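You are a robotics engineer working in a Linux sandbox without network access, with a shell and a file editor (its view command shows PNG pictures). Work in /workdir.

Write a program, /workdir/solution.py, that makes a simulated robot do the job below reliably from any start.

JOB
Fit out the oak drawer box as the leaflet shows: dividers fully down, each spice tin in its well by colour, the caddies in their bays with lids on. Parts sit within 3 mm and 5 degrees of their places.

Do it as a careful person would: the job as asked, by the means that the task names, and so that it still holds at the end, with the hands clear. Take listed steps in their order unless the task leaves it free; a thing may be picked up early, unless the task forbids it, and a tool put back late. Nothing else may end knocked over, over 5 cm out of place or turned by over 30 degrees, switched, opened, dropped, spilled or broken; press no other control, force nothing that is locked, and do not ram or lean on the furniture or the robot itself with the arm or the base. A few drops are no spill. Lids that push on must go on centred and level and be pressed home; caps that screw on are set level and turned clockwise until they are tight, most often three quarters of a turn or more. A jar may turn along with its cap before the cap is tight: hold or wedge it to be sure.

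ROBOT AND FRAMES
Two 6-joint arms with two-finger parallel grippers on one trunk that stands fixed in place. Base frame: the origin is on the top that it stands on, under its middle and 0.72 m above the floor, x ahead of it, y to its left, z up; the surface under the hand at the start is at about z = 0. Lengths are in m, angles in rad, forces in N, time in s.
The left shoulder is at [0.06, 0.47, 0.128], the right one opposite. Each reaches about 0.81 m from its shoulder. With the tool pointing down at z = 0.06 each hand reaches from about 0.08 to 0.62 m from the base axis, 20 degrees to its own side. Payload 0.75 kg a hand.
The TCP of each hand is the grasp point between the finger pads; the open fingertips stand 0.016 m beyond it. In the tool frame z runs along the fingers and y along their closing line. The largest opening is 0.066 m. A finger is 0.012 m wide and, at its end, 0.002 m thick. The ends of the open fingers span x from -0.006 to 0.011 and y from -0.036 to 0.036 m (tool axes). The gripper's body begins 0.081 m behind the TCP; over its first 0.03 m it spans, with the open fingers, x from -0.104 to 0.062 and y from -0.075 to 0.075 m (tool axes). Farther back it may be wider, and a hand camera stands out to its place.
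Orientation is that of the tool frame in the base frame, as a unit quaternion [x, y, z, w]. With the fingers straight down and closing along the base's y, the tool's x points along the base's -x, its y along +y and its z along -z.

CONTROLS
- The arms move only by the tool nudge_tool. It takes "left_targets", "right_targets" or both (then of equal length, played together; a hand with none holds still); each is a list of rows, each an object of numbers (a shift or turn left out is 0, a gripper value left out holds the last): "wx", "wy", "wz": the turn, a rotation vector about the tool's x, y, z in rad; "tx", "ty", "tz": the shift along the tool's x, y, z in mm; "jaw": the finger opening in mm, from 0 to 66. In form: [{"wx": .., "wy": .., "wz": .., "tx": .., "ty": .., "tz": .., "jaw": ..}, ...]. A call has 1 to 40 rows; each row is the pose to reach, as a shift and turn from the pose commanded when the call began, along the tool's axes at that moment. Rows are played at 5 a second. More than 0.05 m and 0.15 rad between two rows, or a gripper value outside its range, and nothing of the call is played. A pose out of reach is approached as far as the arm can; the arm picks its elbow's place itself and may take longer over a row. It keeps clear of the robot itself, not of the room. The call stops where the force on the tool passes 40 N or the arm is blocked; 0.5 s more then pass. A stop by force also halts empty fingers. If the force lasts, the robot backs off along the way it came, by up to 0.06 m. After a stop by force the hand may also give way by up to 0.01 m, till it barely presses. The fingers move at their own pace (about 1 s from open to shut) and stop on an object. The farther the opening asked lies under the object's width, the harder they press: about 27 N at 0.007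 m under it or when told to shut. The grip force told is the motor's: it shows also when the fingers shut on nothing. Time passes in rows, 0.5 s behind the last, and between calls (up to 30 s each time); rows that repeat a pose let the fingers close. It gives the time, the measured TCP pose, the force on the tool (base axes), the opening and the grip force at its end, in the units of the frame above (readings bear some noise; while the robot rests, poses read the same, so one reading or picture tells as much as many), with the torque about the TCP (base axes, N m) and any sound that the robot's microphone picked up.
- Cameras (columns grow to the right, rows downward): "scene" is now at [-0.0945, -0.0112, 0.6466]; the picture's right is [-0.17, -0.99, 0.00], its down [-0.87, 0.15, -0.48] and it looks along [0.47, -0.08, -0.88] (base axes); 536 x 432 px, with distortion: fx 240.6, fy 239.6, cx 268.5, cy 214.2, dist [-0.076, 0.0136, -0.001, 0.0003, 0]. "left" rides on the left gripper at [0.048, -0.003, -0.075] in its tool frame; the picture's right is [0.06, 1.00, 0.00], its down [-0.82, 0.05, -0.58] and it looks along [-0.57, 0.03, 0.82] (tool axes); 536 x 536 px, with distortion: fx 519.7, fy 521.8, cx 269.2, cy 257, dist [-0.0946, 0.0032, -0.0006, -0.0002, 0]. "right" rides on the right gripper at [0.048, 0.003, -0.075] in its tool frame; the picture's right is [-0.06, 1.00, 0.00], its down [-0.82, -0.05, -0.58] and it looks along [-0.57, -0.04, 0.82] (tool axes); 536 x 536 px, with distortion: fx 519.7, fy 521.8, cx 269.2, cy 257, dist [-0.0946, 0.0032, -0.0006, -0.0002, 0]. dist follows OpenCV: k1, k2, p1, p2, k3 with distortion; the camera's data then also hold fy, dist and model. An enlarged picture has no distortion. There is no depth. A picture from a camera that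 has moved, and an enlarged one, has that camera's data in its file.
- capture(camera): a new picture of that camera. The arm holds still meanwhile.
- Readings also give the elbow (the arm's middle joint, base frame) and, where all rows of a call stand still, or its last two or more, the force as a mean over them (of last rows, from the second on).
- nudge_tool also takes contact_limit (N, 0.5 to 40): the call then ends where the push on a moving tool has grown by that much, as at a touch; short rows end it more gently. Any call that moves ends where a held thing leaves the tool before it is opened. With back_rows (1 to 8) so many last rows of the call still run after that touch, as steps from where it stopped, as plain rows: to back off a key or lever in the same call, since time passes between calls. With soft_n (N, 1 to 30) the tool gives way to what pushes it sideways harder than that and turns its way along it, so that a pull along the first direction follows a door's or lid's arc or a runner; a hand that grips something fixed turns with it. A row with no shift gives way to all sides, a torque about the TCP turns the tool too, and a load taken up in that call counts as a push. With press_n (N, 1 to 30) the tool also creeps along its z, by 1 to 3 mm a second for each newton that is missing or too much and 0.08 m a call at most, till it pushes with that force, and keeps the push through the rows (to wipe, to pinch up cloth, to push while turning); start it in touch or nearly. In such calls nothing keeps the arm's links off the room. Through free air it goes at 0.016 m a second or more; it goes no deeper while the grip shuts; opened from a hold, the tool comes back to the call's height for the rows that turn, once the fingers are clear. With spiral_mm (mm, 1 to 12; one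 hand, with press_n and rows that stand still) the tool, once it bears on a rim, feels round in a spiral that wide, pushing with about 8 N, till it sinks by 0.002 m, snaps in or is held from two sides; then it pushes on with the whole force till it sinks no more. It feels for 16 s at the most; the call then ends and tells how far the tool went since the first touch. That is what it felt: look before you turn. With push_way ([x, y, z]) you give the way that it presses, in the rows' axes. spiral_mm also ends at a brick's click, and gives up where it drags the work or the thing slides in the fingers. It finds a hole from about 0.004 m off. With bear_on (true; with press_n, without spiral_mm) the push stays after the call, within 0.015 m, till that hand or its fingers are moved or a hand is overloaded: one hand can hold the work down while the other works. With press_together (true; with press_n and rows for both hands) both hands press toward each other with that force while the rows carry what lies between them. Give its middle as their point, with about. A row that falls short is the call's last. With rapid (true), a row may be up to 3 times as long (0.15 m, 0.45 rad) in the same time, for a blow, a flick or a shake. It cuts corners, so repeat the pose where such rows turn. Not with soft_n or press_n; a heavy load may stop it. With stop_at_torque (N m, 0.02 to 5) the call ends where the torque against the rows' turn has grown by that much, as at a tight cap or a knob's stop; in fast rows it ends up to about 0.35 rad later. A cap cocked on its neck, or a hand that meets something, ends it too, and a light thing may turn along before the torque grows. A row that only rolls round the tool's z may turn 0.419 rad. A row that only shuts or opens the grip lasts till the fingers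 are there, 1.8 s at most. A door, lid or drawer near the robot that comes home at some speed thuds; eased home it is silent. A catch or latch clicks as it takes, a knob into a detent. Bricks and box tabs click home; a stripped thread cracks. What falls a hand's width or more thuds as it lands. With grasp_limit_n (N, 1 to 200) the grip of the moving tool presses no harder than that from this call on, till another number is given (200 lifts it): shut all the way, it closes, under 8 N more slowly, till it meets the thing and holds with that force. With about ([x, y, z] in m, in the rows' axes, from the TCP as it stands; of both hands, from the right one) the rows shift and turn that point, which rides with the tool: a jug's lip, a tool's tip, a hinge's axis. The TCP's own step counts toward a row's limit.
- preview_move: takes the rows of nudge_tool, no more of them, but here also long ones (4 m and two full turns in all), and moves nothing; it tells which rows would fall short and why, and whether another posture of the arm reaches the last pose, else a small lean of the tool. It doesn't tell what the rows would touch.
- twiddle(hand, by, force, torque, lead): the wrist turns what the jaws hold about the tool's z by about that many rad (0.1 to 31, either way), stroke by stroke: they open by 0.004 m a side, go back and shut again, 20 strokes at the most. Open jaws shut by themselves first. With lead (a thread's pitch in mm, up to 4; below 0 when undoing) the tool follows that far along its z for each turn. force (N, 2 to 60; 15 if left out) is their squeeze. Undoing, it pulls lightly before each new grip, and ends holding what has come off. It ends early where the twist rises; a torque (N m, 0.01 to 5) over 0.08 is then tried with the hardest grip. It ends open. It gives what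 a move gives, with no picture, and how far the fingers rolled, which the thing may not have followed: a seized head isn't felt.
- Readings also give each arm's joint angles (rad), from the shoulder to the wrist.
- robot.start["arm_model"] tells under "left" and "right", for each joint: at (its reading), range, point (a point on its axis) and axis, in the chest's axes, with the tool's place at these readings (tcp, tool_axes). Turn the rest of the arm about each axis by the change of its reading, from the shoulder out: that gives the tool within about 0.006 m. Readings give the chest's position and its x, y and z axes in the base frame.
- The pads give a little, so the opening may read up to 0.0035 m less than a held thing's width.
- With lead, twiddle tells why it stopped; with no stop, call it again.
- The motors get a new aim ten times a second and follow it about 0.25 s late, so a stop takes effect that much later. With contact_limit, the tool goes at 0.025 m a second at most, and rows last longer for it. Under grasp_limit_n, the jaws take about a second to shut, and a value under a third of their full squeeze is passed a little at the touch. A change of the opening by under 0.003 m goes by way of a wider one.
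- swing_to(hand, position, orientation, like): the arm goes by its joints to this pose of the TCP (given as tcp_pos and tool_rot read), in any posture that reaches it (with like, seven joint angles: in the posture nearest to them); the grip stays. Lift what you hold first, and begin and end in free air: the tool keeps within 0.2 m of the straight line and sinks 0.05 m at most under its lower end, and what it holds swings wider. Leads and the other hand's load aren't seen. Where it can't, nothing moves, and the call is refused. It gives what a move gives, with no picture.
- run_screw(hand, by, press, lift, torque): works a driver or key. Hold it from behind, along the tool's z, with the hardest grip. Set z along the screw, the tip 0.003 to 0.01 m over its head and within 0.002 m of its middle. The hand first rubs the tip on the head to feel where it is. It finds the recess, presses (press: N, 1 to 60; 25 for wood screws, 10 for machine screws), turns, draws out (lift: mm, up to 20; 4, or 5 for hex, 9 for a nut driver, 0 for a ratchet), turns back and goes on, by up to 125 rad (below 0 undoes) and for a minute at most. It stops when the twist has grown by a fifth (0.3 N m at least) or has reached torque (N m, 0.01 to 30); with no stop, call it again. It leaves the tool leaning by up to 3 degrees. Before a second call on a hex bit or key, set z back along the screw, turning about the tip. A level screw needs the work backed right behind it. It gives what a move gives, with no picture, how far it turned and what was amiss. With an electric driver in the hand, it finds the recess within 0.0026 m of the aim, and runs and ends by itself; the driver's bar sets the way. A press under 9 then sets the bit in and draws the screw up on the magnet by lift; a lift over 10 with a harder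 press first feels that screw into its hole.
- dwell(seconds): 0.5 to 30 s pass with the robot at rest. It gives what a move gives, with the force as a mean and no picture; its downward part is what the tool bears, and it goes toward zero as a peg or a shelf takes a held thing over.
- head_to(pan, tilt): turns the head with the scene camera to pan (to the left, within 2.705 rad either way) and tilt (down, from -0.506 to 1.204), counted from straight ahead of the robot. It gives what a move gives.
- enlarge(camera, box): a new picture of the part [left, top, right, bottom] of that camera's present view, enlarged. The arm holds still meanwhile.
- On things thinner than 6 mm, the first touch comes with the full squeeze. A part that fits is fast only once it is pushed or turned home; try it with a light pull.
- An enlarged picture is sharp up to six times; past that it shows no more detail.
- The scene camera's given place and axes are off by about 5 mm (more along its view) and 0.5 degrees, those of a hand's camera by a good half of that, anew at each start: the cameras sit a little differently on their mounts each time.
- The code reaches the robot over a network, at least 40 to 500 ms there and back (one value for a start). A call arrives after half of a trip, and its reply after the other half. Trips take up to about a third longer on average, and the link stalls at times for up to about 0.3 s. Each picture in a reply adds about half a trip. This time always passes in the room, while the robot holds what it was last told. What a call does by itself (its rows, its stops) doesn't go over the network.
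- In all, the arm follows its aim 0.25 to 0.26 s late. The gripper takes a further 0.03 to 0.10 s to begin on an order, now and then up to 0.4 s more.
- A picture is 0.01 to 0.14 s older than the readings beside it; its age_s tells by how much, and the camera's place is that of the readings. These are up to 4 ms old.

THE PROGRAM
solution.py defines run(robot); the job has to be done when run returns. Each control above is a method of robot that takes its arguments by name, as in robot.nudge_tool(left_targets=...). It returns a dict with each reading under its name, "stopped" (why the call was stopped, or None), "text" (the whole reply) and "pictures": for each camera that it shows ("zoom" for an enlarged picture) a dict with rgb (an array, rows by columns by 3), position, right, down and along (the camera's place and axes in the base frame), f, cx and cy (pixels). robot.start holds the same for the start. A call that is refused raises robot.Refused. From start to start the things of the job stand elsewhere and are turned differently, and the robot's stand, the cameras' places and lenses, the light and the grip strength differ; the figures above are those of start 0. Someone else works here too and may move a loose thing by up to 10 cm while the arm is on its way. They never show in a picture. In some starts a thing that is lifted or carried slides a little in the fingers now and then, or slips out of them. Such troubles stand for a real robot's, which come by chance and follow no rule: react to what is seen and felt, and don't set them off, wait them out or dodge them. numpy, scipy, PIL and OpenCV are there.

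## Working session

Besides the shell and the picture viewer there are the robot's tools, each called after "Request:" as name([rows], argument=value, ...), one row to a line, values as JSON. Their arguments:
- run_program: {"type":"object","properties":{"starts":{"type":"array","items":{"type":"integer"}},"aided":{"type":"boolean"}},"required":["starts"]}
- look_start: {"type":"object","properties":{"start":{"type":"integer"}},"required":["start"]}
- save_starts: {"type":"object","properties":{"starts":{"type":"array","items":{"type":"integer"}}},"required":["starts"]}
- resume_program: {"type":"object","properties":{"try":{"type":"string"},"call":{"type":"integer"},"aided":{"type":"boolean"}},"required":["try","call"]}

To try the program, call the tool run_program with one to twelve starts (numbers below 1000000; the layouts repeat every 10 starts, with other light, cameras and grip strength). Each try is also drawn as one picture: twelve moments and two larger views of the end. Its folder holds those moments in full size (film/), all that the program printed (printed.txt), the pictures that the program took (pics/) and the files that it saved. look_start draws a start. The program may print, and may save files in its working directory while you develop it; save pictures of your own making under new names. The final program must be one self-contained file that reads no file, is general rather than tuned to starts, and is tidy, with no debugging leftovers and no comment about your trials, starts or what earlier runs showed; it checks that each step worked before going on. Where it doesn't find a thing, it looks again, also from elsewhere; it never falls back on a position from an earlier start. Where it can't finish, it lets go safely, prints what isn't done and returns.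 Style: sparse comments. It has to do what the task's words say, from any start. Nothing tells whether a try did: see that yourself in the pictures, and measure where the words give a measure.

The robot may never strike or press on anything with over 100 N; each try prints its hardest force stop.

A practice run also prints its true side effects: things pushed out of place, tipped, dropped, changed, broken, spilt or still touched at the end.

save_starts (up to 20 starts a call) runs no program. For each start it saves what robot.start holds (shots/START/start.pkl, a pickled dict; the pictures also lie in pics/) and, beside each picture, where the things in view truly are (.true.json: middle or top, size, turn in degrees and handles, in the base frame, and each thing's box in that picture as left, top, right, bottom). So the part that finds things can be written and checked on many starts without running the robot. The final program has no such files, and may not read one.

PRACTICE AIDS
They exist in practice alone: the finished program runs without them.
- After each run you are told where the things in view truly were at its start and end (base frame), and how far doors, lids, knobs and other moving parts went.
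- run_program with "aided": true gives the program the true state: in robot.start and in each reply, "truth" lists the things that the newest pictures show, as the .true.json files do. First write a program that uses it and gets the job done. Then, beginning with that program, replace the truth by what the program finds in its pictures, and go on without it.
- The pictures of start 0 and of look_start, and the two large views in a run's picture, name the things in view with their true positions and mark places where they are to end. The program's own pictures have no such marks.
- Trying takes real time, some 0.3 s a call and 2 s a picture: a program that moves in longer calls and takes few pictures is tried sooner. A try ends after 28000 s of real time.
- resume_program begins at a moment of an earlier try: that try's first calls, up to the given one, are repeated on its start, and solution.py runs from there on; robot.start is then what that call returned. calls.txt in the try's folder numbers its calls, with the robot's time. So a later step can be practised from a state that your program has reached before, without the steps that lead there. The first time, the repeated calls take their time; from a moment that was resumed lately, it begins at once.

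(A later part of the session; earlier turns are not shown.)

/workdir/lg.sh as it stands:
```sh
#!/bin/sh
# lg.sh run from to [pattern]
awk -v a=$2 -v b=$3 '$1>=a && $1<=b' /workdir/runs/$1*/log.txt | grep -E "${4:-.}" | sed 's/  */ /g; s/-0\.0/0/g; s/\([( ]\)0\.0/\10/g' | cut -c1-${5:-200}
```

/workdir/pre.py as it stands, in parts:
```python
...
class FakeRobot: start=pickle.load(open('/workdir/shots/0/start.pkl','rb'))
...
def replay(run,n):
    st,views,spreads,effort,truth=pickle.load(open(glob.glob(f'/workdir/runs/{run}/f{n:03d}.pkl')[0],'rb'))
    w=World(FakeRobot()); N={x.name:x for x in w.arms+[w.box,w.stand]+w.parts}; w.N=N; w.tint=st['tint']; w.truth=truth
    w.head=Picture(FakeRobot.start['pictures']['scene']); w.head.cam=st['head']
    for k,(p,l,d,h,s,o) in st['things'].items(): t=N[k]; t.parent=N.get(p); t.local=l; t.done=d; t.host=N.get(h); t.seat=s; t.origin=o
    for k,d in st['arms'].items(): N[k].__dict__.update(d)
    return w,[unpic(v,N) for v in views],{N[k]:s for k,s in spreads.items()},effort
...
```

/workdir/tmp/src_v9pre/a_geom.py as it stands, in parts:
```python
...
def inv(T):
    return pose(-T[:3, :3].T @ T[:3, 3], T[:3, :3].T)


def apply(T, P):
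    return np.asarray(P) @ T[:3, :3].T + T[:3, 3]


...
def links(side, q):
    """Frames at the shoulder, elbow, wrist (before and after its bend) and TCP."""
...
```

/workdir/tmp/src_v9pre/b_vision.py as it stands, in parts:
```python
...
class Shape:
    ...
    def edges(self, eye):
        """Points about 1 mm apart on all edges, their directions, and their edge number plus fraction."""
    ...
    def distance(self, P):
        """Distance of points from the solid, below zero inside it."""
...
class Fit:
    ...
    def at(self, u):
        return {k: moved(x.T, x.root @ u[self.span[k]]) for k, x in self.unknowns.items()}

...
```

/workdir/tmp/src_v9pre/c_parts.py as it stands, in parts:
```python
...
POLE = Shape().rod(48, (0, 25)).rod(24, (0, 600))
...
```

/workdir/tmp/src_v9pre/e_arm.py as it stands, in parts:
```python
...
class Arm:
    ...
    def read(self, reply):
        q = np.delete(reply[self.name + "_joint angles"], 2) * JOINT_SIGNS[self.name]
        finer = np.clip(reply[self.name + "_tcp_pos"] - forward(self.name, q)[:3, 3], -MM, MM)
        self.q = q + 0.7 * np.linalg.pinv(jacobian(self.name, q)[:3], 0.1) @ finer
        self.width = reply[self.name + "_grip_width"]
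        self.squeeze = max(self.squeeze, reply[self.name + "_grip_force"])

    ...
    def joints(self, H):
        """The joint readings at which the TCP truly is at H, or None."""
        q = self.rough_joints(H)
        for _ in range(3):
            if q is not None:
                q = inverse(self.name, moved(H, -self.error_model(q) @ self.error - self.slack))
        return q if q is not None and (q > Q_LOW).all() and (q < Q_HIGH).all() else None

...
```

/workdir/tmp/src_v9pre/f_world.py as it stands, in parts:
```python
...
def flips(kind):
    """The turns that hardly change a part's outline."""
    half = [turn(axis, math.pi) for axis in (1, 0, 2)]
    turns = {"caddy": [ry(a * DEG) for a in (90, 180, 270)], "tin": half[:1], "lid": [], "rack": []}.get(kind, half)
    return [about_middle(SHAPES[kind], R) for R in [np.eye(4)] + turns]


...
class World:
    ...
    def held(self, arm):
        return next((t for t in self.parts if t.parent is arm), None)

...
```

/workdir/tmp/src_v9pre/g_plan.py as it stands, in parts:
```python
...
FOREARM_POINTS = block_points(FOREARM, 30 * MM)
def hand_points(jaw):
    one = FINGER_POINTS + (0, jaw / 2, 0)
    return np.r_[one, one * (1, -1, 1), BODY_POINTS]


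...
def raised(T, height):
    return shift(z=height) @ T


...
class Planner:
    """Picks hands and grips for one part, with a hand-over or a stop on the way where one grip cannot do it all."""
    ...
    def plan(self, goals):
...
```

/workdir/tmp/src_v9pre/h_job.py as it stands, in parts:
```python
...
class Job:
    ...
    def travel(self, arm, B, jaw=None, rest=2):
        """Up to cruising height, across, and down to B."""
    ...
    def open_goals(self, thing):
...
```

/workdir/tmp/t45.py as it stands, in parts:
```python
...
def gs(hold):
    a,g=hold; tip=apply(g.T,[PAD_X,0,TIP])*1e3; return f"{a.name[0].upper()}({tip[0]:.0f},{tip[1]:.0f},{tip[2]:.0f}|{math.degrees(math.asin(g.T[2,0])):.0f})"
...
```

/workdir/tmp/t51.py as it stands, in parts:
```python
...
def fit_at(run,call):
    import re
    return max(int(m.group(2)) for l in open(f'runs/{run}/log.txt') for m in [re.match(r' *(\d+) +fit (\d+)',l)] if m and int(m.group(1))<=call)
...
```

```bash
cd /workdir && cat src/f_world.py
```

```text
# ---------------------------------------------------------------- what is where

SNUG = -0.15 * MM
MAT = 2 * MM


def level(move, swivel, rise=0.0, tilt=0.0):
    return np.diag([move, move, rise, tilt, tilt, swivel]) ** 2


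def pivoted(deviations, offset, axes):
    """Covariance of a pose that shifts along the axes and turns about a pivot, from which it lies at the offset."""
    x, y, z = offset
    A = np.kron(np.eye(2), axes)
    A[:3, 3:] = [[0, z, -y], [-z, 0, x], [y, -x, 0]] @ axes
    return A @ np.diag(np.square(deviations)) @ A.T


def tumbled(thing, scale=1.0):
    """Covariance of the pose of a thing that need not stand level."""
    T = thing.local
    deviations = np.array([3 * MM, 4 * MM, 3 * MM, 0.04, 0.15, 0.05]) * scale
    return pivoted(deviations, T[:3, 3] - corners(thing.shape, T).mean(0), T[:3, :3])


def standing(_):
    return level(3 * MM, 0.07, 0.5 * MM)


def resting(shape, R):
    """The pose of a shape that is turned by R and lies on the worktop, centred on the origin."""
    P = corners(shape, R)
    return shift(*-P.mean(0)[:2], -P[:, 2].min()) @ R


def grounded(shape, T):
    """T kept above the worktop, or the pose next to it in which the shape lies flat there."""
    axis = T[:3, np.abs(T[2, :3]).argmax()]
    lean = np.cross(axis * np.sign(axis[2]), (0, 0, 1))
    angle, P = math.asin(np.linalg.norm(lean)), corners(shape, T)
    flat = shift(*P.mean(0)[:2]) @ resting(shape, pose(R=rot(lean / np.sinc(angle / math.pi)) @ T[:3, :3]))
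    if (P - corners(shape, flat))[:, 2].mean() < (5 if angle < 0.12 else 1) * MM and angle < 0.45:
        return flat
    return shift(z=max(0.0, -apply(T, shape.edges(np.ones(3))[0])[:, 2].min() - MM)) @ T


def about_middle(shape, R):
    middle = pose(corners(shape, np.eye(4)).mean(0))
    return middle @ R @ inv(middle)


def flips(kind):
    """The turns that hardly change a part's outline."""
    half = [turn(axis, math.pi) for axis in (1, 0, 2)]
    turns = {"caddy": [ry(a * DEG) for a in (90, 180, 270)], "tin": half[:1], "lid": [], "rack": []}.get(kind, half)
    return [about_middle(SHAPES[kind], R) for R in [np.eye(4)] + turns]


def core(shape):
    """Points well inside a solid."""
    lo, hi = corners(shape, np.eye(4))[[0, -1]]
    P = np.random.default_rng(0).uniform(lo, hi, (8000, 3))
    return P[shape.distance(P) < -2 * MM][:400]


class Thing:
    """Its pose is kept relative to what carries it: nothing, the box or a hand."""

    def __init__(self, name, kind, colour):
        self.name, self.kind, self.colour, self.shape = name, kind, colour, SHAPES[kind]
        self.parent = self.local = self.grasp = None
        self.origin = self.host = self.seat = None
        self.spread = level(0.7 * MM, 0.01, 0.3 * MM)
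        self.done, self.stops, self.troubles, self.failures = False, 0, 0, 0
        self.missed = []
        self.last_seen = None  # while it is lost: its last pose and a scene picture from before
        self.ways = []  # after a fall: each of its flips with the evidence for it

    def at(self, poses=()):
        T = poses[self.name] if self.name in poses else self.local
        return T if self.parent is None else self.parent.at(poses) @ T

    def place(self):
        """Where it belongs: at its seat in the box, the rack or a caddy."""
        return self.host.at() @ self.seat

    def ideal(self):
        """Its place if the rack or caddy that it belongs in sat dead centre too."""
        return self.host.ideal() @ self.seat if self.host else self.at()

    def put(self, T, parent=None):
        self.parent, self.local = parent, T if parent is None else inv(parent.at()) @ T


class World:
    def __init__(self, robot):
        self.robot = robot
        self.arms = [Arm(robot, side) for side in SHOULDER]
        self.box, self.stand = Thing("box", "box", "oak"), Thing("stand", "stand", "oak")
        self.dividers = [Thing(name, name.split()[0], "brown" if "dark" in name else "oak") for name in STAND_SLOTS]
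        self.rack = Thing("rack", "rack", "brown")
        self.tins = [Thing(colour + " tin", "tin", colour) for colour in TIN_COLOURS]
        self.caddies = [Thing(f"caddy {i}", "caddy", "oak") for i in (1, 2, 3)]
        self.lids = [Thing(f"lid {i}", "lid", "brown") for i in (1, 2, 3)]
        self.parts = self.dividers + [self.rack] + self.tins + self.caddies + self.lids
        self.fixtures = [(POLE, np.eye(4))] + [(ARM_BASE, shift(*p[:2])) for p in SHOULDER.values()]
        self.head = self.head_fix = self.tint = self.before = None
        self.refuted = []

    def things(self):
        known = [t for t in [self.box, self.stand] + self.parts if t.local is not None]
        return [t for t in known if t.parent is not self.box or self.box in known]

    def held(self, arm):
        return next((t for t in self.parts if t.parent is arm), None)

    def other(self, arm):
        return self.arms[1 - self.arms.index(arm)]

    def snapshot(self):
        picture = Picture(self.robot.capture(camera="scene")["pictures"]["scene"])
        picture.cam = self.head_fix @ picture.cam
        return picture

    def zoom(self, points):
        """An enlarged scene picture that shows the points."""
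        picture = enlarged(self.robot, "scene", self.head, apply(inv(self.head.cam), points))
        picture.cam = self.head_fix @ picture.cam
        self.tint = picture.tint = picture.tint if self.tint is None else self.tint
        return picture

    def layout(self, picture):
        """Lays out everything that the picture may show."""
        carrier, rest = picture.carrier, {arm.name: arm.at() for arm in self.arms}
        back = inv(rest[carrier.name] @ carrier.camera if carrier else picture.cam)
        near = []
        for thing in self.things():
            uv = picture.project(apply(back, corners(thing.shape, thing.at(rest), 0.02)))
            if (uv.max(0) > 0).all() and (uv.min(0) < (picture.width, picture.height)).all():
                near.append(thing)

        def lay_out(poses):
            poses = {**rest, **poses}
            back = inv(poses[carrier.name] @ carrier.camera if carrier else poses.get("head", picture.cam))
            out = [(t.name if t.name in poses or t is self.box or t.done else None, t.shape, back @ t.at(poses), SNUG)
                   for t in near]
            for arm in self.arms:
                for i, (shape, T) in enumerate(arm.solids(poses)[:2 if arm is carrier else 6]):
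                    out.append((None, shape, back @ T, MM if i < 2 else 3 * MM))
            return out + [(None, shape, back @ T, 0.0) for shape, T in self.fixtures[1:]]

        return picture, lay_out

    def fit(self, views, spreads, effort=1):
        """Fits the poses of the things and arms that have a spread; changes nothing yet."""
        unknowns = {x.name: Unknown(x.at() if x in self.arms else x.local, s) for x, s in spreads.items()}
        fit = Fit(unknowns, [self.layout(view) for view in views])
        if not (unknowns and fit.solve(effort)):
            return None
        for i, view in enumerate(views if len(views) > 1 else ()):
            arm, (count, share) = view.carrier, fit.support("box", i)
            if arm in spreads and not self.held(arm) and count > 100 and share < 0.75:
                alone = self.fit([view], {arm: spreads[arm] + level(3 * MM, 0.012, 3 * MM, 0.012)}, 6)
                if alone and alone.support("box")[1] > share + 0.12:
                    unknowns[arm.name].T = alone.poses[arm.name]
                    fit.solve(effort)
        return fit

    def accept(self, fit):
        for thing in self.things():
            thing.local = fit.poses.get(thing.name, thing.local)
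        for arm in self.arms:
            if arm.name in fit.poses:
                arm.learn(fit.poses[arm.name], fit.cov[arm.name])

    def neighbours(self, thing, T):
        loose = [t for t in self.parts if t.parent is None and t.local is not None and t is not thing]
        return sorted(loose, key=lambda t: apart(t.at(), T)[0])[:3]

    def surroundings(self, thing, T, views):
        """Spreads of what else has to be fitted to place a thing near T from these views."""
        return {**{v.carrier: v.carrier.spread() for v in views if v.carrier},
                **{t: t.spread for t in self.neighbours(thing, T)}}

    def best_pose(self, thing, views, seeds, spread, effort=1):
        """Moves the thing to the best fit that begins at any of the seeds; tells its quality."""
        best = 0.0, seeds[len(seeds) // 2]
        for thing.local in seeds:
            fit = self.fit(views, {thing: spread(thing)}, effort)
            if fit:
                count = fit.support(thing.name)[0]
                quality = (fit.quality(thing.name) * count + 20) / (count + 100)
                best = max(best, (quality, fit.poses[thing.name]), key=lambda x: x[0])
        thing.local = best[1]
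        return best[0]

    def overview(self):
        self.tint = None
        return [Overhead(self.zoom([(x, y, z) for x in (-0.03, 0.66) for y in ys for z in (0, 0.07)]))
                for ys in ((-0.3, 0.3), (0.14, 0.68), (-0.78, -0.18))]

    def guesses(self, maps, group, colour, step, count, change=None):
        """Likely poses where the picture has changed, or else beside the known things."""
        taken = [corners(t.shape, t.at(), 0.008) for t in self.things()]
        yaws = np.arange(0, 180, step) * DEG
        found, best = [], []
        for m in maps:
            found += m.candidates(group, colour, yaws, count, 0.6 + change.at(m.plane(0.02)) if change else m.outside(taken))
        for _, T in sorted(found, key=lambda x: -x[0]):
            if all(apart(T, B)[0] > 0.012 or apart(T, B)[1] > 0.3 for B, _ in best):
                best.append((T, best_map(maps, T).picture))
        return best[:count]

    def rate(self, thing, T, picture, spread=standing):
        """Fits a thing near the guess T and tells how well edges and colour bear that out."""
        thing.put(T)
        fit = self.fit([picture], {thing: spread(thing)})
        thing.local = None
        if fit is None:
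            return 0.0, T
        T = fit.poses[thing.name]
        tone = colour_match(picture, thing.shape, T, thing.colour)
        in_view = min(1.0, fit.support(thing.name)[0] / (0.025 * picture.focal[0]))
        return fit.quality(thing.name) * in_view * min(1.0, tone / 0.35) * self.trust(thing, T), T

    def trust(self, thing, T):
        """Less than 1 where a closer look has failed, or far from where the thing was lost."""
        far = thing.last_seen is not None and math.dist(T[:2, 3], thing.last_seen[0][:2, 3]) > 0.22 and thing.kind != "tin"
        return 0.7 ** far * 0.9 ** sum(kind == thing.kind and apart(T, B)[0] < 5 * MM for kind, B in self.refuted)

    def find_box(self, maps):
        box, rated, before = self.box, [], self.box.local
        box.local = None
        for T, picture in self.guesses(maps[:1], [(box.shape, shift(z=MAT))], "oak", 2.5, 3):
            turns = [T @ rz(k * math.pi / 2) @ shift(z=MAT) for k in range(4)]
            front = [(x * MM, 139 * MM, 74 * MM) for x in range(-140, 141, 10)]
            greens = [sample(picture.log, picture.project(apply(inv(picture.cam) @ B, front))) for B in turns]
            T = turns[int(np.argmax([(g[:, 1] - g[:, 0]).mean() for g in greens]))]
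            box.put(T)
            fit = self.fit([picture], {box: level(10 * MM, 0.04, 6 * MM, 0.01)}, 3)
            if fit:
                rated.append((fit.support(box.name)[1], fit.poses[box.name]))
        T = max(rated, key=lambda x: x[0], default=(0, box.local))[1]
        box.put(shift(*T[:2, 3], MAT) @ rz(yaw_of(T)))
        picture = self.zoom(corners(box.shape, box.local, 0.01))
        fit = Fit({"head": Unknown(picture.cam, level(0, 0, 8 * MM, 0.01)), "box": Unknown(box.local, level(6 * MM, 0.01))},
                  [self.layout(picture)])
        if not fit.solve(4) or fit.support("box")[1] < 0.5:
            box.local = before
            raise Trouble("the drawer box was not found")
        self.accept(fit)
        self.correct_head(fit.poses["head"] @ inv(picture.cam), maps)

    def correct_head(self, change, maps):
        self.head_fix = change @ self.head_fix
        for picture in [self.head] + [m.picture for m in maps]:
            picture.cam = change @ picture.cam
        maps[:] = [Overhead(m.picture) for m in maps]

    def find_stand(self, maps):
        slots = {t: shift(STAND_SLOTS[t.name] * MM, 0, 6 * MM) for t in self.dividers}
        slots[self.stand] = np.eye(4)
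        rated = []
        for guess, picture in self.guesses(maps[:1], [(t.shape, slots[t]) for t in self.dividers], "oak", 3, 6):
            back = inv(picture.cam)
            fit = Fit({"all": Unknown(guess, level(6 * MM, 0.03))},
                      [(picture, lambda p: [("all", t.shape, back @ p["all"] @ T, SNUG) for t, T in slots.items()])])
            if fit.solve(1):
                for T in (fit.poses["all"], fit.poses["all"] @ rz(math.pi)):
                    tones = [colour_match(picture, t.shape, T @ slots[t], t.colour) for t in self.dividers]
                    rated.append((fit.support()[1] + 0.5 * min(tones), T))
        score, T = max(rated, key=lambda x: x[0], default=(0, None))
        if score < 0.55:
            raise Trouble("the dividers were not found")
        for thing, slot in slots.items():
            thing.put(T @ slot)

    def find_loose(self, maps, things):
        """Finds like things that stand upright on the worktop."""
        first = things[0]
        step = {"tin": 180, "rack": 4}.get(first.kind, 7.5)
        guesses = self.guesses(maps, [(first.shape, np.eye(4))], first.colour, step, 4 * len(things) + (step < 180) * 6)
        rated = sorted((self.rate(first, T, picture) for T, picture in guesses), key=lambda x: -x[0])
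        missing = list(things)
        for score, T in rated:
            if missing and all(t.local is None or apart(T, t.local)[0] > 0.05 for t in things):
                if not maps[0].picture.carrier:
                    score, T = self.rate(first, T, self.zoom(corners(first.shape, T, 0.025)))
                if score > 0.42:
                    missing.pop().put(T)

    def find_missing(self, maps):
        for things in [[t] for t in self.tins] + [[self.rack], self.caddies, self.lids]:
            missing = [t for t in things if t.local is None]
            if missing:
                self.find_loose(maps, missing)
        for arm in self.arms:
            outermost = max(t.at()[1, 3] * arm.outward for t in self.things())
            arm.side_limit = max(arm.side_limit, outermost + 0.08)

    def survey(self):
        self.robot.head_to(pan=-0.08, tilt=1.02)
        self.head_fix = np.eye(4)
        self.head = self.before = self.snapshot()
        maps = self.overview()
        self.find_box(maps)
        self.find_stand(maps)
        self.find_missing(maps)

    def glance(self, thing, picture):
        """Whether a picture shows the thing where it is thought to be."""
        fit = self.fit([picture], {thing: level(1.5 * MM, 0.02)}, 0)
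        if fit is None or fit.support(thing.name)[0] < 10:
            return True
        return fit.quality(thing.name) > 0.35 and colour_match(picture, thing.shape, thing.at(), thing.colour) > 0.25

    def views(self, area):
        """Pictures of an area from the scene camera and from each hand that faces it."""
        facing = [arm for arm in self.arms
                  if arm.wide.inside(arm.wide.project(apply(inv(arm.at() @ arm.camera), area.mean(0))))]
        return [self.zoom(area)] + [arm.picture(area) for arm in facing]

    def overlap(self, thing, T):
        """The share of a thing at T that would be inside others."""
        P = apply(T, core(thing.shape))
        solids = [(t.shape, t.at()) for t in self.things() if t is not thing] + self.fixtures
        return np.any([shape.distance(apply(inv(S), P)) < 0 for shape, S in solids], 0).mean()

    def landed(self, thing, T):
        """The lowest pose with room for the thing on the scene camera's line of sight to T."""
        sight = self.head.cam[:3, 3] - corners(thing.shape, T).mean(0)
        poses = (pose(sight / sight[2] * z * MM) @ T for z in range(0, 76, 3))
        return next((B for B in poses if self.overlap(thing, B) < 0.015), T)

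    def explain_away(self, picture):
        """Lets the edges of the known things count for little."""
        solids = [item[1:] for item in self.layout(picture)[1]({})]
        for shape, T, _ in solids:
            for u, v in visible_edges(picture, shape, T, solids, 2)[1] if shape in SHAPES.values() else ():
                cv2.circle(picture.weight, (round(u), round(v)), 2, 0.35, -1)
        return picture

    def evidence(self, thing, picture, poses):
        """How strongly the picture's edges speak for a fitted pose."""
        items = self.layout(picture)[1](poses)
        for T in (T for name, _, T, _ in items if name == thing.name):
            _, uv, tangent, _ = visible_edges(picture, CLOSE_UP[thing.kind], T, [item[1:] for item in items], 2)
            if len(uv):
                _, miss, plain = edge_table(picture, uv, tangent, 4)
                return (plain[:, 5] / (1 + (miss[:, 5] / 1.8) ** 2) - 0.3).sum()
        return 0.0

    def tell_way_up(self, thing, views):
        """Weighs a fallen thing's flips against each other and takes the likeliest."""
        T, outlines, fitted = thing.local, [], []
        for F, _ in thing.ways:
            thing.local = T @ F
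            fit = self.fit(views, {thing: tumbled(thing, 0.4), **self.surroundings(thing, thing.at(), views)}, 2)
            outlines.append((fit.poses, fit.poses[thing.name] @ inv(F)) if fit else ({}, T))
        for way in thing.ways:
            votes = [sum(self.evidence(thing, view, {**poses, thing.name: B @ way[0]}) for view in views)
                     for poses, B in outlines]
            way[1] = 0.8 * way[1] + max(votes)
            fitted.append(outlines[int(np.argmax(votes))][1] @ way[0])
        best = int(np.argmax([votes for _, votes in thing.ways]))
        thing.local = fitted[best]
        thing.put(grounded(thing.shape, thing.at()), thing.parent)
        thing.ways = [[inv(thing.ways[best][0]) @ F, votes] for F, votes in thing.ways[best:] + thing.ways[:best]]

    def fallen_guesses(self, thing, last, maps, change):
        shape = thing.shape
        maps = [Overhead(self.explain_away(m.picture)) for m in maps]
        rolls = {"tin": (0, 90), "caddy": (0, 45, 90, 270), "lid": (0,), "rack": (0,)}.get(thing.kind, range(0, 180, 30))
        seeds = [shift(z=min(0.0, z * MM - last[2, 3])) @ last for z in (21, 6, 32, 50, 62)]
        for R in [ry(a * DEG) for a in rolls] + [rx(90 * DEG), rx(-90 * DEG)] * (thing.kind == "caddy"):
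            rest, step = resting(shape, R), 3 if thing in self.dividers + [self.rack] else 9
            seeds += [self.landed(thing, T @ rest) for T, _ in self.guesses(maps, [(shape, rest)], thing.colour, step, 4, change)]
        rated = [self.rate(thing, T, best_map(maps, T).picture, tumbled) for T in seeds]
        rated = [(score + 0.2 * change.at(apply(T, core(shape))).mean(), T) for score, T in rated if self.overlap(thing, T) < 0.1]
        best = [T for _, T in sorted(rated, key=lambda x: -x[0])]
        return best[:1] + seeds[:1] + [thing.origin] * (thing.origin is not None) + best[1:8]

    def inspect(self, thing, seeds, change):
        """Looks closely at guesses that lie near each other; gives the best score and its pose."""
        thing.local = None
        views = self.views(corners(thing.shape, seeds[0], 0.05))
        fit = self.fit(views, self.surroundings(thing, seeds[0], views), 2)
        if fit and fit.support()[1] > 0.55:
            self.accept(fit)
        views = [self.explain_away(view) for view in views]

        def scored(seed):
            score = self.best_pose(thing, views, [seed @ F for F in flips(thing.kind)], tumbled, 3)
            T = thing.local
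            score *= min(1.0, colour_match(views[0], thing.shape, T, thing.colour) / 0.2) * self.trust(thing, T)
            back = any(B is not None and math.dist(*[corners(thing.shape, C).mean(0) for C in (B, T)]) < near
                       for B, near in ((thing.origin, 0.008), (thing.last_seen[0], 0.02)))
            score += 0.15 * max(back, change.at(apply(T, core(thing.shape))).mean()) - 0.03 * (np.abs(T[2, :3]).max() < 0.99)
            return score * (self.overlap(thing, T) < 0.1), T

        best = max(map(scored, seeds), key=lambda x: x[0])
        if best[0] < 0.6:
            seeds = any_way_up([Overhead(view) for view in views], thing.shape, best[1] if best[0] > 0.35 else seeds[0])
            best = max([best, *map(scored, seeds)], key=lambda x: x[0])
        return best

    def find_fallen(self, thing, maps):
        """Finds a thing that may lie any way up, also on others."""
        last, before = thing.last_seen
        change = Change(before, self.snapshot())
        groups = {}
        for T in self.fallen_guesses(thing, last, maps, change):
            middle = tuple(corners(thing.shape, T).mean(0))
            groups.setdefault(next((m for m in groups if math.dist(m, middle) < 0.045), middle), []).append(T)
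        best = 0.42, None
        for seeds in list(groups.values())[:5]:
            if best[0] < 0.66:
                best = max(best, self.inspect(thing, seeds, change), key=lambda x: x[0])
        thing.local = best[1]

    def refresh(self, lost=None):
        """Looks over the worktop and finds again whatever has moved, above all the lost thing."""
        if lost:
            self.forget(lost)
        maps = self.overview()
        fit = self.fit([self.zoom(corners(self.box.shape, self.box.local, 0.01))], {self.box: level(3 * MM, 0.02)}, 2)
        if fit and fit.quality("box") > 0.45:
            self.accept(fit)
        else:
            self.find_box(maps)
        for thing in self.things():
            loose = thing in self.parts and thing.parent is None and thing not in self.dividers
            if loose and not self.glance(thing, best_map(maps, thing.at()).picture):
                self.forget(thing)
        self.find_missing(maps)
        for thing in (t for t in self.parts if t.last_seen):
            if thing.local is None:
                self.find_fallen(thing, maps)
            if thing.local is not None:
                if thing is lost or thing.local[2, 2] < 0.95:
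                    self.after_fall(thing, thing.last_seen[0])
                thing.last_seen = None

    def forget(self, thing):
        thing.last_seen = thing.at(), self.before
        thing.parent = thing.local = None

    def after_fall(self, thing, last):
        """Settles which way up a thing has come to lie; the less it would have had to turn, the likelier."""
        if thing.kind == "tin":
            thing.local = thing.local @ rz(math.atan2(thing.local[2, 1], thing.local[2, 0]))
        axes = [1, 2] if thing in self.dividers else [2]
        thing.ways = [[F, 2.5 * np.sum(((thing.local @ F) * last)[:3, axes])] for F in flips(thing.kind)]
        self.tell_way_up(thing, self.views(corners(thing.shape, thing.local, 0.02)))
        if np.abs(apply(inv(self.box.at()), thing.local[:3, 3])[:2]).max() < 0.14:
            thing.put(thing.local, self.box)
```

```bash
cd /workdir && ./lg.sh 031_start138 655 690 . 230; cat pre.py; cat tmp/t62.py | head -40; cat rows.py
```

```text
 656 r grip 10.0 -> 10.1 0N
 657 r move 29 err (0.4 0.3 0.2)(-0.2 0 -0.1) q (5 -1 -1 -3 -2 6) F (0 1 -1) w10.1
 658 r grip 66.0 -> 65.5 0N
 661 fit 264 caddy(0 -1.2 0)(0 0 -0.2)[133:90 108:78 91:100 q64] box(0.2 0)(0.1)[365:89 508:88 493:92 q59] left(-0.2 -0.2 0)(0 0 0) right(0.1 -0.1 0.3)(-0.1 0 -0.1) 0.8s
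 661 fit 265 caddy(0.6 -0.6 0)(0 0.1 -0.2)[133:90 108:81 91:100 q65] box(0.2 0)(0.1)[365:89 508:88 495:92 q59] left(-0.2 -0.2 0)(0 0 0) right(0.1 -0.1 0.3)(-0.1 0 -0.1) 0.8s
 661 CHECK caddy 2 True off(0 -1.2 0)(0 0 -0.2) est-true(0 -0.2 0)
 661 PLAN caddy 3 L(0,0,43|30) STOP(120 -140 0) cost 3.6 4.1s real 2032 robot 1254
 664 l MOVE 25 err (-0.2 0.8 -0.7)(0.3 0.1 -0.1) q (-0 2 2 -0 0 1) F (0 -1 -1) w65.9
 665 fit 266 caddy(-0.2 0 -0.2)(0 0 -0.3)[235:99 q68] left(0.3 0 1.8)(-0.1 0.1 0) lid 3(0 0 0)(0 0 0)[0:0 q0] lid 2(0 0 0)(0 0 0)[0:0 q0] lid 1(0 0 0)(0 0 0)[0:0 q0] 0.1s
 666 l move 3 err (-0.5 -0.8 1.5)(0.2 -0.1 -0.1) q (-3 1 -7 0 8 -3) F (-0 -3 0) w65.9
 667 l move 4 err (1.2 -1.1 1.1)(0 0.2 0.3) q (7 1 -6 -1 6 4) F (1 1 -2) w65.9
 668 l grip 44.0 -> 55.0 30N
 669 STOPPED stopped in row 28 (left hand): the force on the tool passed its limit at 45 N (the readings are from after the stop); the commanded pose is now the measured one
 669 TROUBLE caddy 3 Blocked('stopped in row 28 (left hand): the force on the tool passed its limit at 45 N (the readings are from after the ['(45 42 155)', '(240 -470 271)']
 671 l move 48 err (1.9 2.9 -0.4)(-1.1 -0.4 -0.5) q (35 11 1 -20 4 42) F (-1 0 -1) w55.4
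 675 fit 267 box(-0.1 0)(0)[605:93 q66] 0.4s
 675 REFRESH None missing [] 
 675 PLAN caddy 3 L(0,0,43|30) STOP(120 -140 0) cost 3.6 2.8s real 2068 robot 1289
 678 l MOVE 58 err (-2.1 0.5 9.7)(-1.0 -0.3 -0.4) q (-3 -22 10 -0 -4 6) F (-1 8 -0) w55.4
 681 fit 268 left(0.1 -1.8 -0.2)(0 -0.2 -0.1) right(0 0.1 0.3)(0 0 0) caddy(-0.3 0.8 1.5)(-1.7 0 1.9)[235:81 92:82 0:0 q54] box(-0.1 0)(0)[24:92 80:94 307:90 q64] 1.4s
 681 MEAS 
 682 l move 8 err (-1.2 -1.9 0.6)(-0.2 -0.1 -0.2) q (-3 4 -8 2 0 -0) F (2 -6 2) w55.4
 684 l grip 61.0 -> 61.6 0N
 686 l move 56 err (-0.1 1.0 -0.1)(0 -0.2 0.1) q (7 -2 2 -1 -1 6) F (0 1 -1) w61.6
 687 l grip 66.0 -> 65.9 0N
 687 PLAN caddy 3 R(0,42,43|-0) cost 1.2 2.2s real 2111 robot 1327
 690 r MOVE 24 err (1.1 1.0 1.4)(0.3 -0.3 -0.1) q (-0 -2 -3 -4 -1 4) F (1 0 0) w65.5
import glob as _g
for _f in sorted(_g.glob('/workdir/src/*.py'))+['/workdir/dev.py']: exec(compile(open(_f).read(),_f,'exec'))
def kind_of(n): return {'oak drawer box':'box','dark grooved divider':'dark','twin slot divider':'twin','cross divider':'cross','dark spice rack':'rack','oak caddy':'caddy','caddy lid':'lid'}.get(n,'tin')
def tpose(t):
    k=kind_of(t['name']); T=shift(*t['centre'][:2],t['foot_top_z'][0])@rz(t['yaw']*DEG)
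    return T@shift(0,-.025) if k=='box' else T@rz(-math.pi/2) if k=='twin' else T
class FakeRobot: start=pickle.load(open('/workdir/shots/0/start.pkl','rb'))
def unpic(d,N={}):
    p=Picture(dict(rgb=cv2.imdecode(d['png'],1),position=d['cam'][:3,3],right=d['cam'][:3,0],down=d['cam'][:3,1],along=d['cam'][:3,2],f=d['focal'][0],fy=d['focal'][1],cx=d['centre'][0]+.5,cy=d['centre'][1]+.5,dist=d['dist']),N.get(d.get('carrier'))); p.tint=d.get('tint',p.tint); return p
def replay(run,n):
    st,views,spreads,effort,truth=pickle.load(open(glob.glob(f'/workdir/runs/{run}/f{n:03d}.pkl')[0],'rb'))
    w=World(FakeRobot()); N={x.name:x for x in w.arms+[w.box,w.stand]+w.parts}; w.N=N; w.tint=st['tint']; w.truth=truth
    w.head=Picture(FakeRobot.start['pictures']['scene']); w.head.cam=st['head']
    for k,(p,l,d,h,s,o) in st['things'].items(): t=N[k]; t.parent=N.get(p); t.local=l; t.done=d; t.host=N.get(h); t.seat=s; t.origin=o
    for k,d in st['arms'].items(): N[k].__dict__.update(d)
    return w,[unpic(v,N) for v in views],{N[k]:s for k,s in spreads.items()},effort
from PIL import Image
def loadpic(f):
    d=json.load(open(f[:-4]+'.json')); d['rgb']=np.array(Image.open(f).convert('RGB')); return d
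class SceneRobot(FakeRobot):
    """serves scene zooms by re-projecting the first pictures of a run"""
    def __init__(s,run,upto=12):
        fs=sorted(glob.glob(f'/workdir/runs/{run}/pics/0[0-3]*.png')); s.scene=loadpic([f for f in fs if 'scene' in f][1])
        stop=min([i for i,f in enumerate(fs) if i>2 and ('left' in f or 'right' in f)]+[99])
        s.z=[d for d in map(loadpic,[f for f in fs[:stop] if 'zoom' in f]) if np.allclose(d['position'],s.scene['position'],atol=.002)]
    def head_to(s,**k): pass
    def capture(s,camera): return dict(pictures=dict(scene=s.scene))
    def enlarge(s,camera,box):
        W=Picture(s.scene); k=536/(box[2]-box[0]); c=W.rays([((box[0]+box[2])/2,(box[1]+box[3])/2)])[0]
        d=dict(s.scene); d.pop('dist',0); d.pop('fy',0); d['f']=f=W.focal[0]*k; d['cx']=268-c[0]*f; d['cy']=216-c[1]*f
        u,v=np.meshgrid(np.arange(536)+.5,np.arange(432)+.5); R=np.dstack([(u-d['cx'])/f,(v-d['cy'])/f,1+0*u]); im=np.zeros((432,536,3),np.uint8)
        for z in [s.scene]+sorted(s.z,key=lambda z:-abs(math.log(z['f']/f))):
            P=Picture(z); uv=P.project(R@(P.cam[:3,:3].T@W.cam[:3,:3]).T); m=P.inside(uv,0)
            if z is s.scene or m.mean()>.6: im[m]=sample(P.rgb,uv)[m]
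        d['rgb']=im; return dict(pictures=dict(zoom=d))
def layout_truth(s):
    out=[]
    for f in glob.glob(f'/workdir/shots/{s%10}/pics/*true.json')+glob.glob(f'/workdir/shots/{s%10+10}/pics/*true.json'):
        for t in json.load(open(f))['things']:
            if all(np.linalg.norm(np.subtract(t['centre'],o['centre']))>.005 for o in out): out.append(t)
    return out
def survey_runs():
    d={}
    for r in sorted(glob.glob('/workdir/runs/*')):
        r=r.split('/')[-1]
        if int(r[:3])>=7 and not 10<=int(r[:3])<=15: d[int(r.split('start')[1])]=r
    return d
def load_drop(run,k):
    d=pickle.load(open(f'/workdir/runs/{run}/d{k}.pkl','rb')); st=d['state']
    w=World(FakeRobot()); N={x.name:x for x in w.arms+[w.box,w.stand]+w.parts}; w.N=N; w.tint=st['tint']
    w.head=Picture(FakeRobot.start['pictures']['scene']); w.head.cam=st['head']; w.head_fix=d['fix']
    for k,(p,l,dn,h,s,o) in st['things'].items(): t=N[k]; t.parent=N.get(p); t.local=l; t.done=dn; t.host=N.get(h); t.seat=s; t.origin=o
    for k,x in st['arms'].items(): N[k].__dict__.update(x)
    for k in('maps','views','close'): d[k]=[unpic(v,N) for v in d[k]]
    return w,N[d['name']],d
class DropRobot(FakeRobot):
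    """serves zooms by re-projecting the stored pictures of a drop"""
    def __init__(s,w,d): s.w=w; s.d=d
    def wide(s,maps):
        w=s.w; o=dict(FakeRobot.start['pictures']['scene']); cam=inv(w.head_fix)@w.head.cam
        o.update(position=cam[:3,3],right=cam[:3,0],down=cam[:3,1],along=cam[:3,2]); im=np.full((432,536,3),100,np.uint8)
        R=w.head.rays(np.dstack(np.meshgrid(np.arange(536),np.arange(432)))).reshape(432,536,3)
        for P in maps[::-1]:
            uv=P.project(R); m=P.inside(uv,0); im[m]=np.clip(sample(cv2.GaussianBlur(P.rgb,(0,0),.8),uv)[m]*(100/np.median(P.rgb.reshape(-1,3),0)),0,255)
        o['rgb']=im; return o
    def capture(s,camera): return dict(pictures=dict(scene=s.wide(s.d['maps'])))
    def enlarge(s,camera,box):
        w,d=s.w,s.d
        if camera=='scene': W=w.head; src=[p for p in d['maps']+d['views']+d['close'] if not p.carrier]; cam=inv(w.head_fix)@src[0].cam
        else: a=w.N[camera]; W=a.wide; src=[p for p in d['views'] if p.carrier is a]; cam=forward(camera,a.q)@HAND_CAMERA[camera]
        k=536/(box[2]-box[0]); c=W.rays([((box[0]+box[2])/2,(box[1]+box[3])/2)])[0]; f=W.focal[0]*k; h=W.height
        o=dict(position=cam[:3,3],right=cam[:3,0],down=cam[:3,1],along=cam[:3,2],f=f,cx=268-c[0]*f,cy=h/2-c[1]*f)
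        u,v=np.meshgrid(np.arange(536)+.5,np.arange(h)+.5); R=np.dstack([(u-o['cx'])/f,(v-o['cy'])/f,1+0*u]); im=np.zeros((h,536,3),np.uint8)
        for i,P in enumerate(sorted(src,key=lambda z:z.focal[0])):
            uv=P.project(R); m=P.inside(uv,0)|(i==0); im[m]=sample(P.rgb,uv)[m]
        o['rgb']=im; return dict(pictures=dict(zoom=o))
__name__='x'; exec(open('/workdir/tmp/t51.py').read())
def setup(run_,call,name):
    w,_,_,_=replay(run_,fit_at(run_,call)); j=Job(FakeRobot()); j.world=w; j.box=w.box; t=w.N[name]; t.ways=[[F,0] for F in flips(t.kind)]
    for a in w.arms: a.squeeze=25; a.side_limit=.72; a.command=a.at()
    return j,w,t
def at(p,r): return pose(np.array(p)*MM,rot(np.array(r)*DEG))
if len(sys.argv)>1 and sys.argv[1]=='a':
  for run_,call,T in [('028_start91',80,at((365.2,21.3,4.0),(-72.5,-67.1,-72.5))),('028_start112',122,at((348.1,165.2,4.0),(69.7,69.0,-69.8)))]:
    j,w,t=setup(run_,call,'dark divider'); t.put(T); P=Planner(w,t)
    print('sunk',w.overlap(t,raised(T,.002)))
    for k in(1,-1):
      for d in (0.006, 0.014, 0.025, 0.04, 0.065, 0.09, 0.12, 0.16, 0.2,.24):
        B=pose(T[:3,1]*d*k)@T
        print(np.round(B[:2,3]*1e3),'ov %.3f'%w.overlap(t,raised(B,.002)),'cost %.1f'%min(P.picking(a,g,B)+g.cost for a,g in P.holds))
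if len(sys.argv)>1 and sys.argv[1]=='b':
  for run_,call,T in [('028_start91',80,at((365.2,21.3,4.0),(-72.5,-67.1,-72.5))),('028_start112',122,at((348.1,165.2,4.0),(69.7,69.0,-69.8))),('028_start112',76,at((353.6,160.6,1.3),(33.1,33.2,-85.2)))]:
    j,w,t=setup(run_,call,'dark divider'); t.put(T); print(walk(j,t))
if len(sys.argv)>1 and sys.argv[1] in 'bc':
    j,w,t=setup('028_start98',229,'cross divider 2'); o=t.origin; print(np.round(t.at(),2)); print(walk(j,t,1)); t.origin=o
    P=Planner(w,t); ps=P.by_letting_go(t.parent,t.grasp); print(len(ps),min(p.cost for p in ps),np.round(ps[0].stop,2),np.round(ps[0].stop@t.grasp.T,2),t.grasp.T)
    print(walk(j,t))
import cv2,numpy as np,glob,sys
def row(run,ns):
    o=[]
    for n in ns:
        im=cv2.imread(glob.glob(f'runs/{run}/pics/{int(n):03d}_*.png')[0]); z=np.zeros((536,536,3),np.uint8); z[:im.shape[0],:im.shape[1]]=im; cv2.putText(z,n,(3,16),0,.6,(0,255,255),2); o.append(z)
    return np.hstack(o)
cv2.imwrite('tmp/a.png',np.vstack([row(sys.argv[1],a.split(',')) for a in sys.argv[2:]]))
```

```bash
cd /workdir && cat tmp/t51.py | head -60; cat dev.py | head -20; ls runs/031_start138/film | head -20; grep -h "STOP(" runs/03*/log.txt runs/02[5-9]*/log.txt | sed 's/cost.*//' | awk '{$1="";print}' | sed 's/ [LR](.*) *STOP/ STOP/' | sed 's/.*STOP//' | sort | uniq -c | sort -rn | head -30
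```

```text
src=open('/workdir/tmp/t45.py').read(); exec(src[:src.index('for s in range(20+')].replace('int(sys.argv[1])','0'))
def walk(j,t,n=5):
    w=j.world; line_=''; t0=time.time()
    for _ in range(n):
        try:
            P=Planner(w,t).plan(j.open_goals(t)); arm,g=P.first
            if t.parent is not arm:
                line_+=dry(j,arm,before_grip(t.at(),g,.075)); arm.q=arm.joints(t.at()@g.T); t.origin=t.at(); line_+=' '+gs(P.first)+('right' if not np.allclose(g.give,np.eye(4)) else ''); g=copy.copy(g); g.T=g.T@g.give; t.parent,t.local,t.grasp=arm,inv(g.T),g
            if P.meeting is not None:
                line_+=dry(j,arm,P.meeting@g.T); arm,g=P.last; line_+='>'+gs(P.last)+dry(j,arm,homeward(arm,P.meeting@g.T@shift(z=-.05),.12)); arm.q=arm.joints(P.meeting@g.T); t.parent,t.local,t.grasp=arm,inv(g.T),g
            line_+=f"/{P.cost:.0f}"
            if P.stop is not None: line_+=dry(j,arm,P.stop@g.T)+('U' if upright(P.stop) else 'S'); t.put(P.stop); t.stops+=1
            if P.goal is not None: line_+=dry(j,arm,raised(P.goal[0].at()@P.goal[1]@g.T,.07))+' OK'; break
        except Stuck as e:
            try: a,H,(pt,way,dep)=Planner(w,t).stroking(Planner(w,t).drags()); t.put(pose(way)@t.at()); line_+=(' drag' if dep else ' push')+str(np.rint(way[:2]*1e3))
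            except Stuck as e: line_+=' FAIL '+str(e); break
        except Trouble as e: line_+=' FAIL '+str(e)[:12]; break
    return line_+f' {time.time()-t0:.0f}s'
def fit_at(run,call):
    import re
    return max(int(m.group(2)) for l in open(f'runs/{run}/log.txt') for m in [re.match(r' *(\d+) +fit (\d+)',l)] if m and int(m.group(1))<=call)
if __name__=='__main__':
  for r,call,name in [(96,72,'dark divider'),(96,91,'dark divider'),(98,78,'dark divider'),(98,102,'dark divider'),(93,281,'cross divider 2'),(93,326,'cross divider 2'),(94,164,'twin divider'),(94,196,'twin divider'),(97,71,'dark divider')][int(sys.argv[1])::2]:
    run_=f'025_start{r}'; w,_,_,_=replay(run_,fit_at(run_,call)); j=Job(FakeRobot()); j.world=w; j.box=w.box; t=w.N[name]; t.ways=[[F,0] for F in flips(t.kind)]
    for a in w.arms: a.squeeze=25; a.side_limit=.72; a.command=a.at()
    print(r,call,np.round(t.at()[2,:3],2),walk(j,t),flush=True)
import pickle, json, time, sys, glob
import numpy as np, cv2
sys.path.insert(0,"/workdir"); from mont import mont
np.set_printoptions(precision=2,suppress=True,linewidth=200)
def draw(pic,items,scale=1,spacing=3):
    im=cv2.resize(pic.rgb,None,fx=scale,fy=scale,interpolation=cv2.INTER_CUBIC)
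    solids=[i[1:] for i in items]
    for name,shape,T,g in items:
        if name is None: continue
        P,uv,t,tag=visible_edges(pic,shape,T,solids,spacing)
        for p in np.rint((uv+.5)*scale-.5).astype(int): im[p[1],p[0]]=(0,255,255)
    return im
def drawfit(f,view,scale=1):
    pic=f.views[view][0]
    im=cv2.resize(pic.rgb,None,fx=scale,fy=scale,interpolation=cv2.INTER_CUBIC)
    uv=f.uv+f.normal*(f.J@(f.u-f.origin))[:,None]
    for p,ok in zip(uv[f.view==view],f.agrees[f.view==view]):
        cv2.circle(im,tuple(np.rint((p+.5)*scale-.5).astype(int).tolist()),1,(0,255,0) if ok else (255,0,255),-1)
    return im
def text(im,s,y=14):
00_0s.png
01_57s.png
02_145s.png
03_231s.png
04_355s.png
05_525s.png
06_713s.png
07_870s.png
08_1015s.png
09_1197s.png
10_1443s.png
11_1594s.png
      3 (77 -186 44)
      3 (160 100 0)
      3 (120 -0 0)
      3 (100 80 0)
      2 (120 60 0)
      2 (120 -140 0)
      1 (86 105 20)
      1 (60 120 33)
      1 (60 -180 0)
      1 (60 -120 0)
      1 (463 -335 0)
      1 (431 468 28)
      1 (427 -339 20)
      1 (400 -360 20)
      1 (388 -428 0)
      1 (380 -295 0)
      1 (362 -348 20)
      1 (351 219 39)
      1 (289 -374 0)
      1 (254 97 6)
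      1 (206 85 20)
      1 (143 -47 28)
      1 (120 180 0)
      1 (120 -100 0)
      1 (115 -234 20)
```

```bash
cd /workdir && sed -n 1,45p tmp/t45.py; cat > tmp/t70.py <<'E'
__name__='x'; exec(open('/workdir/tmp/t51.py').read())
def pole_room(arm,H,held):
    q=arm.joints(H)
    if q is None: return (np.nan,)*3
    a=POLE.distance(apply(H,hand_points(.05))).min()
    b=POLE.distance(apply(H@held.local,held.shape.edges(np.ones(3))[0])).min() if held else 1
    c=POLE.distance(apply(links(arm.name,q)[1],FOREARM_POINTS)).min()
    return a,b,c
def trace(j,arm,B,every=2):
    out=[]; old=arm.follow; arm.follow=lambda path,*a,**k: out.extend(path)
    j.travel(arm,B); del arm.follow
    return out
def case(run_,call,name,ways):
    w,_,_,_=replay(run_,fit_at(run_,call)); j=Job(FakeRobot()); j.world=w; j.box=w.box; t=w.N[name]
    if ways: t.ways=[[F,0] for F in flips(t.kind)]
    for a in w.arms: a.squeeze=27; a.side_limit=.72; a.command=a.at()
    P=Planner(w,t).plan(j.open_goals(t)); arm,g=P.first; print(gs(P.first),P.cost,None if P.stop is None else P.stop[:3,3])
    arm.q=arm.joints(t.at()@g.T); t.parent,t.local,t.grasp=arm,inv(g.T),g
    B=raised(P.stop,.025)@g.T if P.stop is not None else raised(P.goal[0].at()@P.goal[1]@g.T,.072)
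    for i,H in enumerate(trace(j,arm,B)):
        r=np.array(pole_room(arm,H,t))*1e3
        if r.min()<60: print(i+1,np.rint(H[:3,3]*1e3),np.rint(r))
if len(sys.argv)>1 and sys.argv[1]=='a':
  case('031_start138',665,'caddy 3',0)
  case('031_start131',393,'white tin',1)
E
export OMP_NUM_THREADS=1; python tmp/t70.py a
```

```text
exec(open('/workdir/pre.py').read())
import os
def gs(hold):
    a,g=hold; tip=apply(g.T,[PAD_X,0,TIP])*1e3; return f"{a.name[0].upper()}({tip[0]:.0f},{tip[1]:.0f},{tip[2]:.0f}|{math.degrees(math.asin(g.T[2,0])):.0f})"
def setup(s):
    L=pickle.load(open(f'runs/007_start{s}/log.pkl','rb')); j=Job(FakeRobot()); w=j.world; w.head=Picture(L['scene'])
    for t in L['truth']:
        k=kind_of(t['name']); c=[x for x in [w.box]+w.parts if x.local is None and x.kind==k and (k!='tin' or x.colour in t['name'])]
        if c: c[0].put(tpose(t))
    for a in w.arms: a.squeeze=float(os.environ.get('SQ',30)); a.side_limit=max(.65,max(t.at()[1,3]*a.outward for t in w.things())+.08)
    w.stand.put(w.dividers[0].at()@shift(-.06,0,-.006)); return j,w
rng=np.random.default_rng(int(sys.argv[1]))
def dry(j,arm,B):
    rows=[]; arm.play=lambda P,J:rows.extend(P); arm.swing=lambda T:None
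    A=arm.at(); j.travel(arm,B); arm.q=arm.joints(B); Q=np.array([inverse(arm.name,T) for T in [A]+rows])
    st=np.array([apart(a,b) for a,b in zip(rows,rows[1:])]).max(0)
    return '' if st[0]<.05 and st[1]<.15 and np.abs(np.diff(Q,axis=0)).max()<.3 else f'!{st[1]:.2f},{np.abs(np.diff(Q,axis=0)).max():.2f}'
for s in range(20+int(sys.argv[1]),30,2):
  o=[]
  for kind in os.environ.get('K','div div div').split():
    j,w=setup(s); t={'caddy':w.caddies[rng.integers(3)],'tin':w.tins[rng.integers(5)],'div':w.dividers[rng.integers(4)]}[kind]
    for x in w.parts[:w.parts.index(t)]:
        if x.local is not None: x.host,x.seat=j.open_goals(x)[0]; x.put(x.place(),w.box); x.done=True
    for a in w.arms: a.q=a.joints(shift(.24,SHOULDER[a.name][1],.27)@DOWN); a.command=a.at()
    t.origin=t.at(); t.ways=[[F,0] for F in flips(t.kind)]; mode=rng.choice(['side']*4+['end','down']) if kind=='caddy' else 'side'
    while True:
        R=ry(rng.choice([-1,1])*math.pi/2); z=rng.choice([0,.018]); mode='%.0f'%(z*1e3)
        T=t.origin@shift(rng.normal()*.035+.01,rng.normal()*.01,z-.006)@rz(rng.normal()*.1)@resting(t.shape,R)
        x=(inv(w.stand.at())@T)[0,3]
        if w.overlap(t,T)==0 and (z==0 or abs(x)<.08): break
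    t.put(T); line_=f"{t.name[:3]}-{mode}{np.rint(T[:2,3]*100).astype(int)}:"; t0=time.time()
    for _ in range(4):
        try:
            P=Planner(w,t).plan(j.open_goals(t)); arm,g=P.first
            if t.parent is not arm:
                line_+=dry(j,arm,before_grip(t.at(),g,.075)); arm.q=arm.joints(t.at()@g.T); t.origin=t.at(); t.parent,t.local,t.grasp=arm,inv(g.T),g
            line_+=f" {arm.name[0]}{g.width*1e3:.0f}"
            if P.meeting is not None:
                line_+=dry(j,arm,P.meeting@g.T); arm,g=P.last; line_+='>'+gs(P.last)+dry(j,arm,homeward(arm,P.meeting@g.T@shift(z=-.05),.12)); arm.q=arm.joints(P.meeting@g.T); t.parent,t.local,t.grasp=arm,inv(g.T),g
            line_+=f"/{P.cost:.0f}"
            if P.stop is not None: line_+=dry(j,arm,P.stop@g.T)+('U' if upright(P.stop) else 'S'); t.put(P.stop); t.stops+=1
            if P.goal is not None: line_+=dry(j,arm,raised(P.goal[0].at()@P.goal[1]@g.T,.07))+' OK'; break
        except Stuck as e:
            try: a,H,way=Planner(w,t).stroking(Planner(w,t).drags()); t.put(pose(way)@t.at()); line_+=' drag'+str(np.rint(way[:2]*1e3))
            except Stuck as e: line_+=' FAIL '+str(e); break
L(0,0,43|10) 3.066728952217951 [ 0.12 -0.    0.  ]
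16 [106. 118. 154.] [52. 94. 75.]
17 [110.  92. 154.] [38. 84. 67.]
18 [113.  67. 154.] [32. 78. 66.]
19 [116.  44. 154.] [25. 72. 67.]
20 [119.  24. 154.] [25. 64. 68.]
21 [121.   8. 154.] [33. 58. 68.]
22 [123.  -5. 154.] [41. 54. 67.]
23 [123.  -5. 145.] [41. 54. 67.]
24 [123.  -5. 133.] [41. 54. 67.]
25 [123.  -5. 119.] [41. 46. 67.]
26 [123.  -5. 104.] [41. 36. 67.]
27 [123.  -5.  92.] [41. 31. 67.]
28 [123.  -5.  84.] [41. 30. 67.]
L(-5,0,35|45) 4.76064733538995 [0.18 0.08 0.  ]
1 [ 47. 127.  36.] [ 54.  67. 155.]
2 [ 47. 127.  47.] [ 58.  69. 155.]
9 [ 50. 127. 124.] [ 56.  95. 148.]
10 [ 54. 127. 124.] [ 51.  97. 139.]
11 [ 59. 127. 125.] [ 47.  97. 130.]
12 [ 63. 127. 125.] [ 45.  98. 119.]
13 [ 67. 127. 126.] [ 44.  99. 109.]
14 [ 72. 127. 127.] [ 44. 100. 100.]
15 [ 76. 127. 128.] [ 43. 100.  94.]
16 [ 81. 126. 128.] [ 41. 101.  91.]
17 [ 85. 125. 129.] [ 42. 101.  86.]
18 [ 89. 123. 130.] [ 48. 101.  81.]
19 [ 94. 121. 131.] [ 58. 101.  84.]
```

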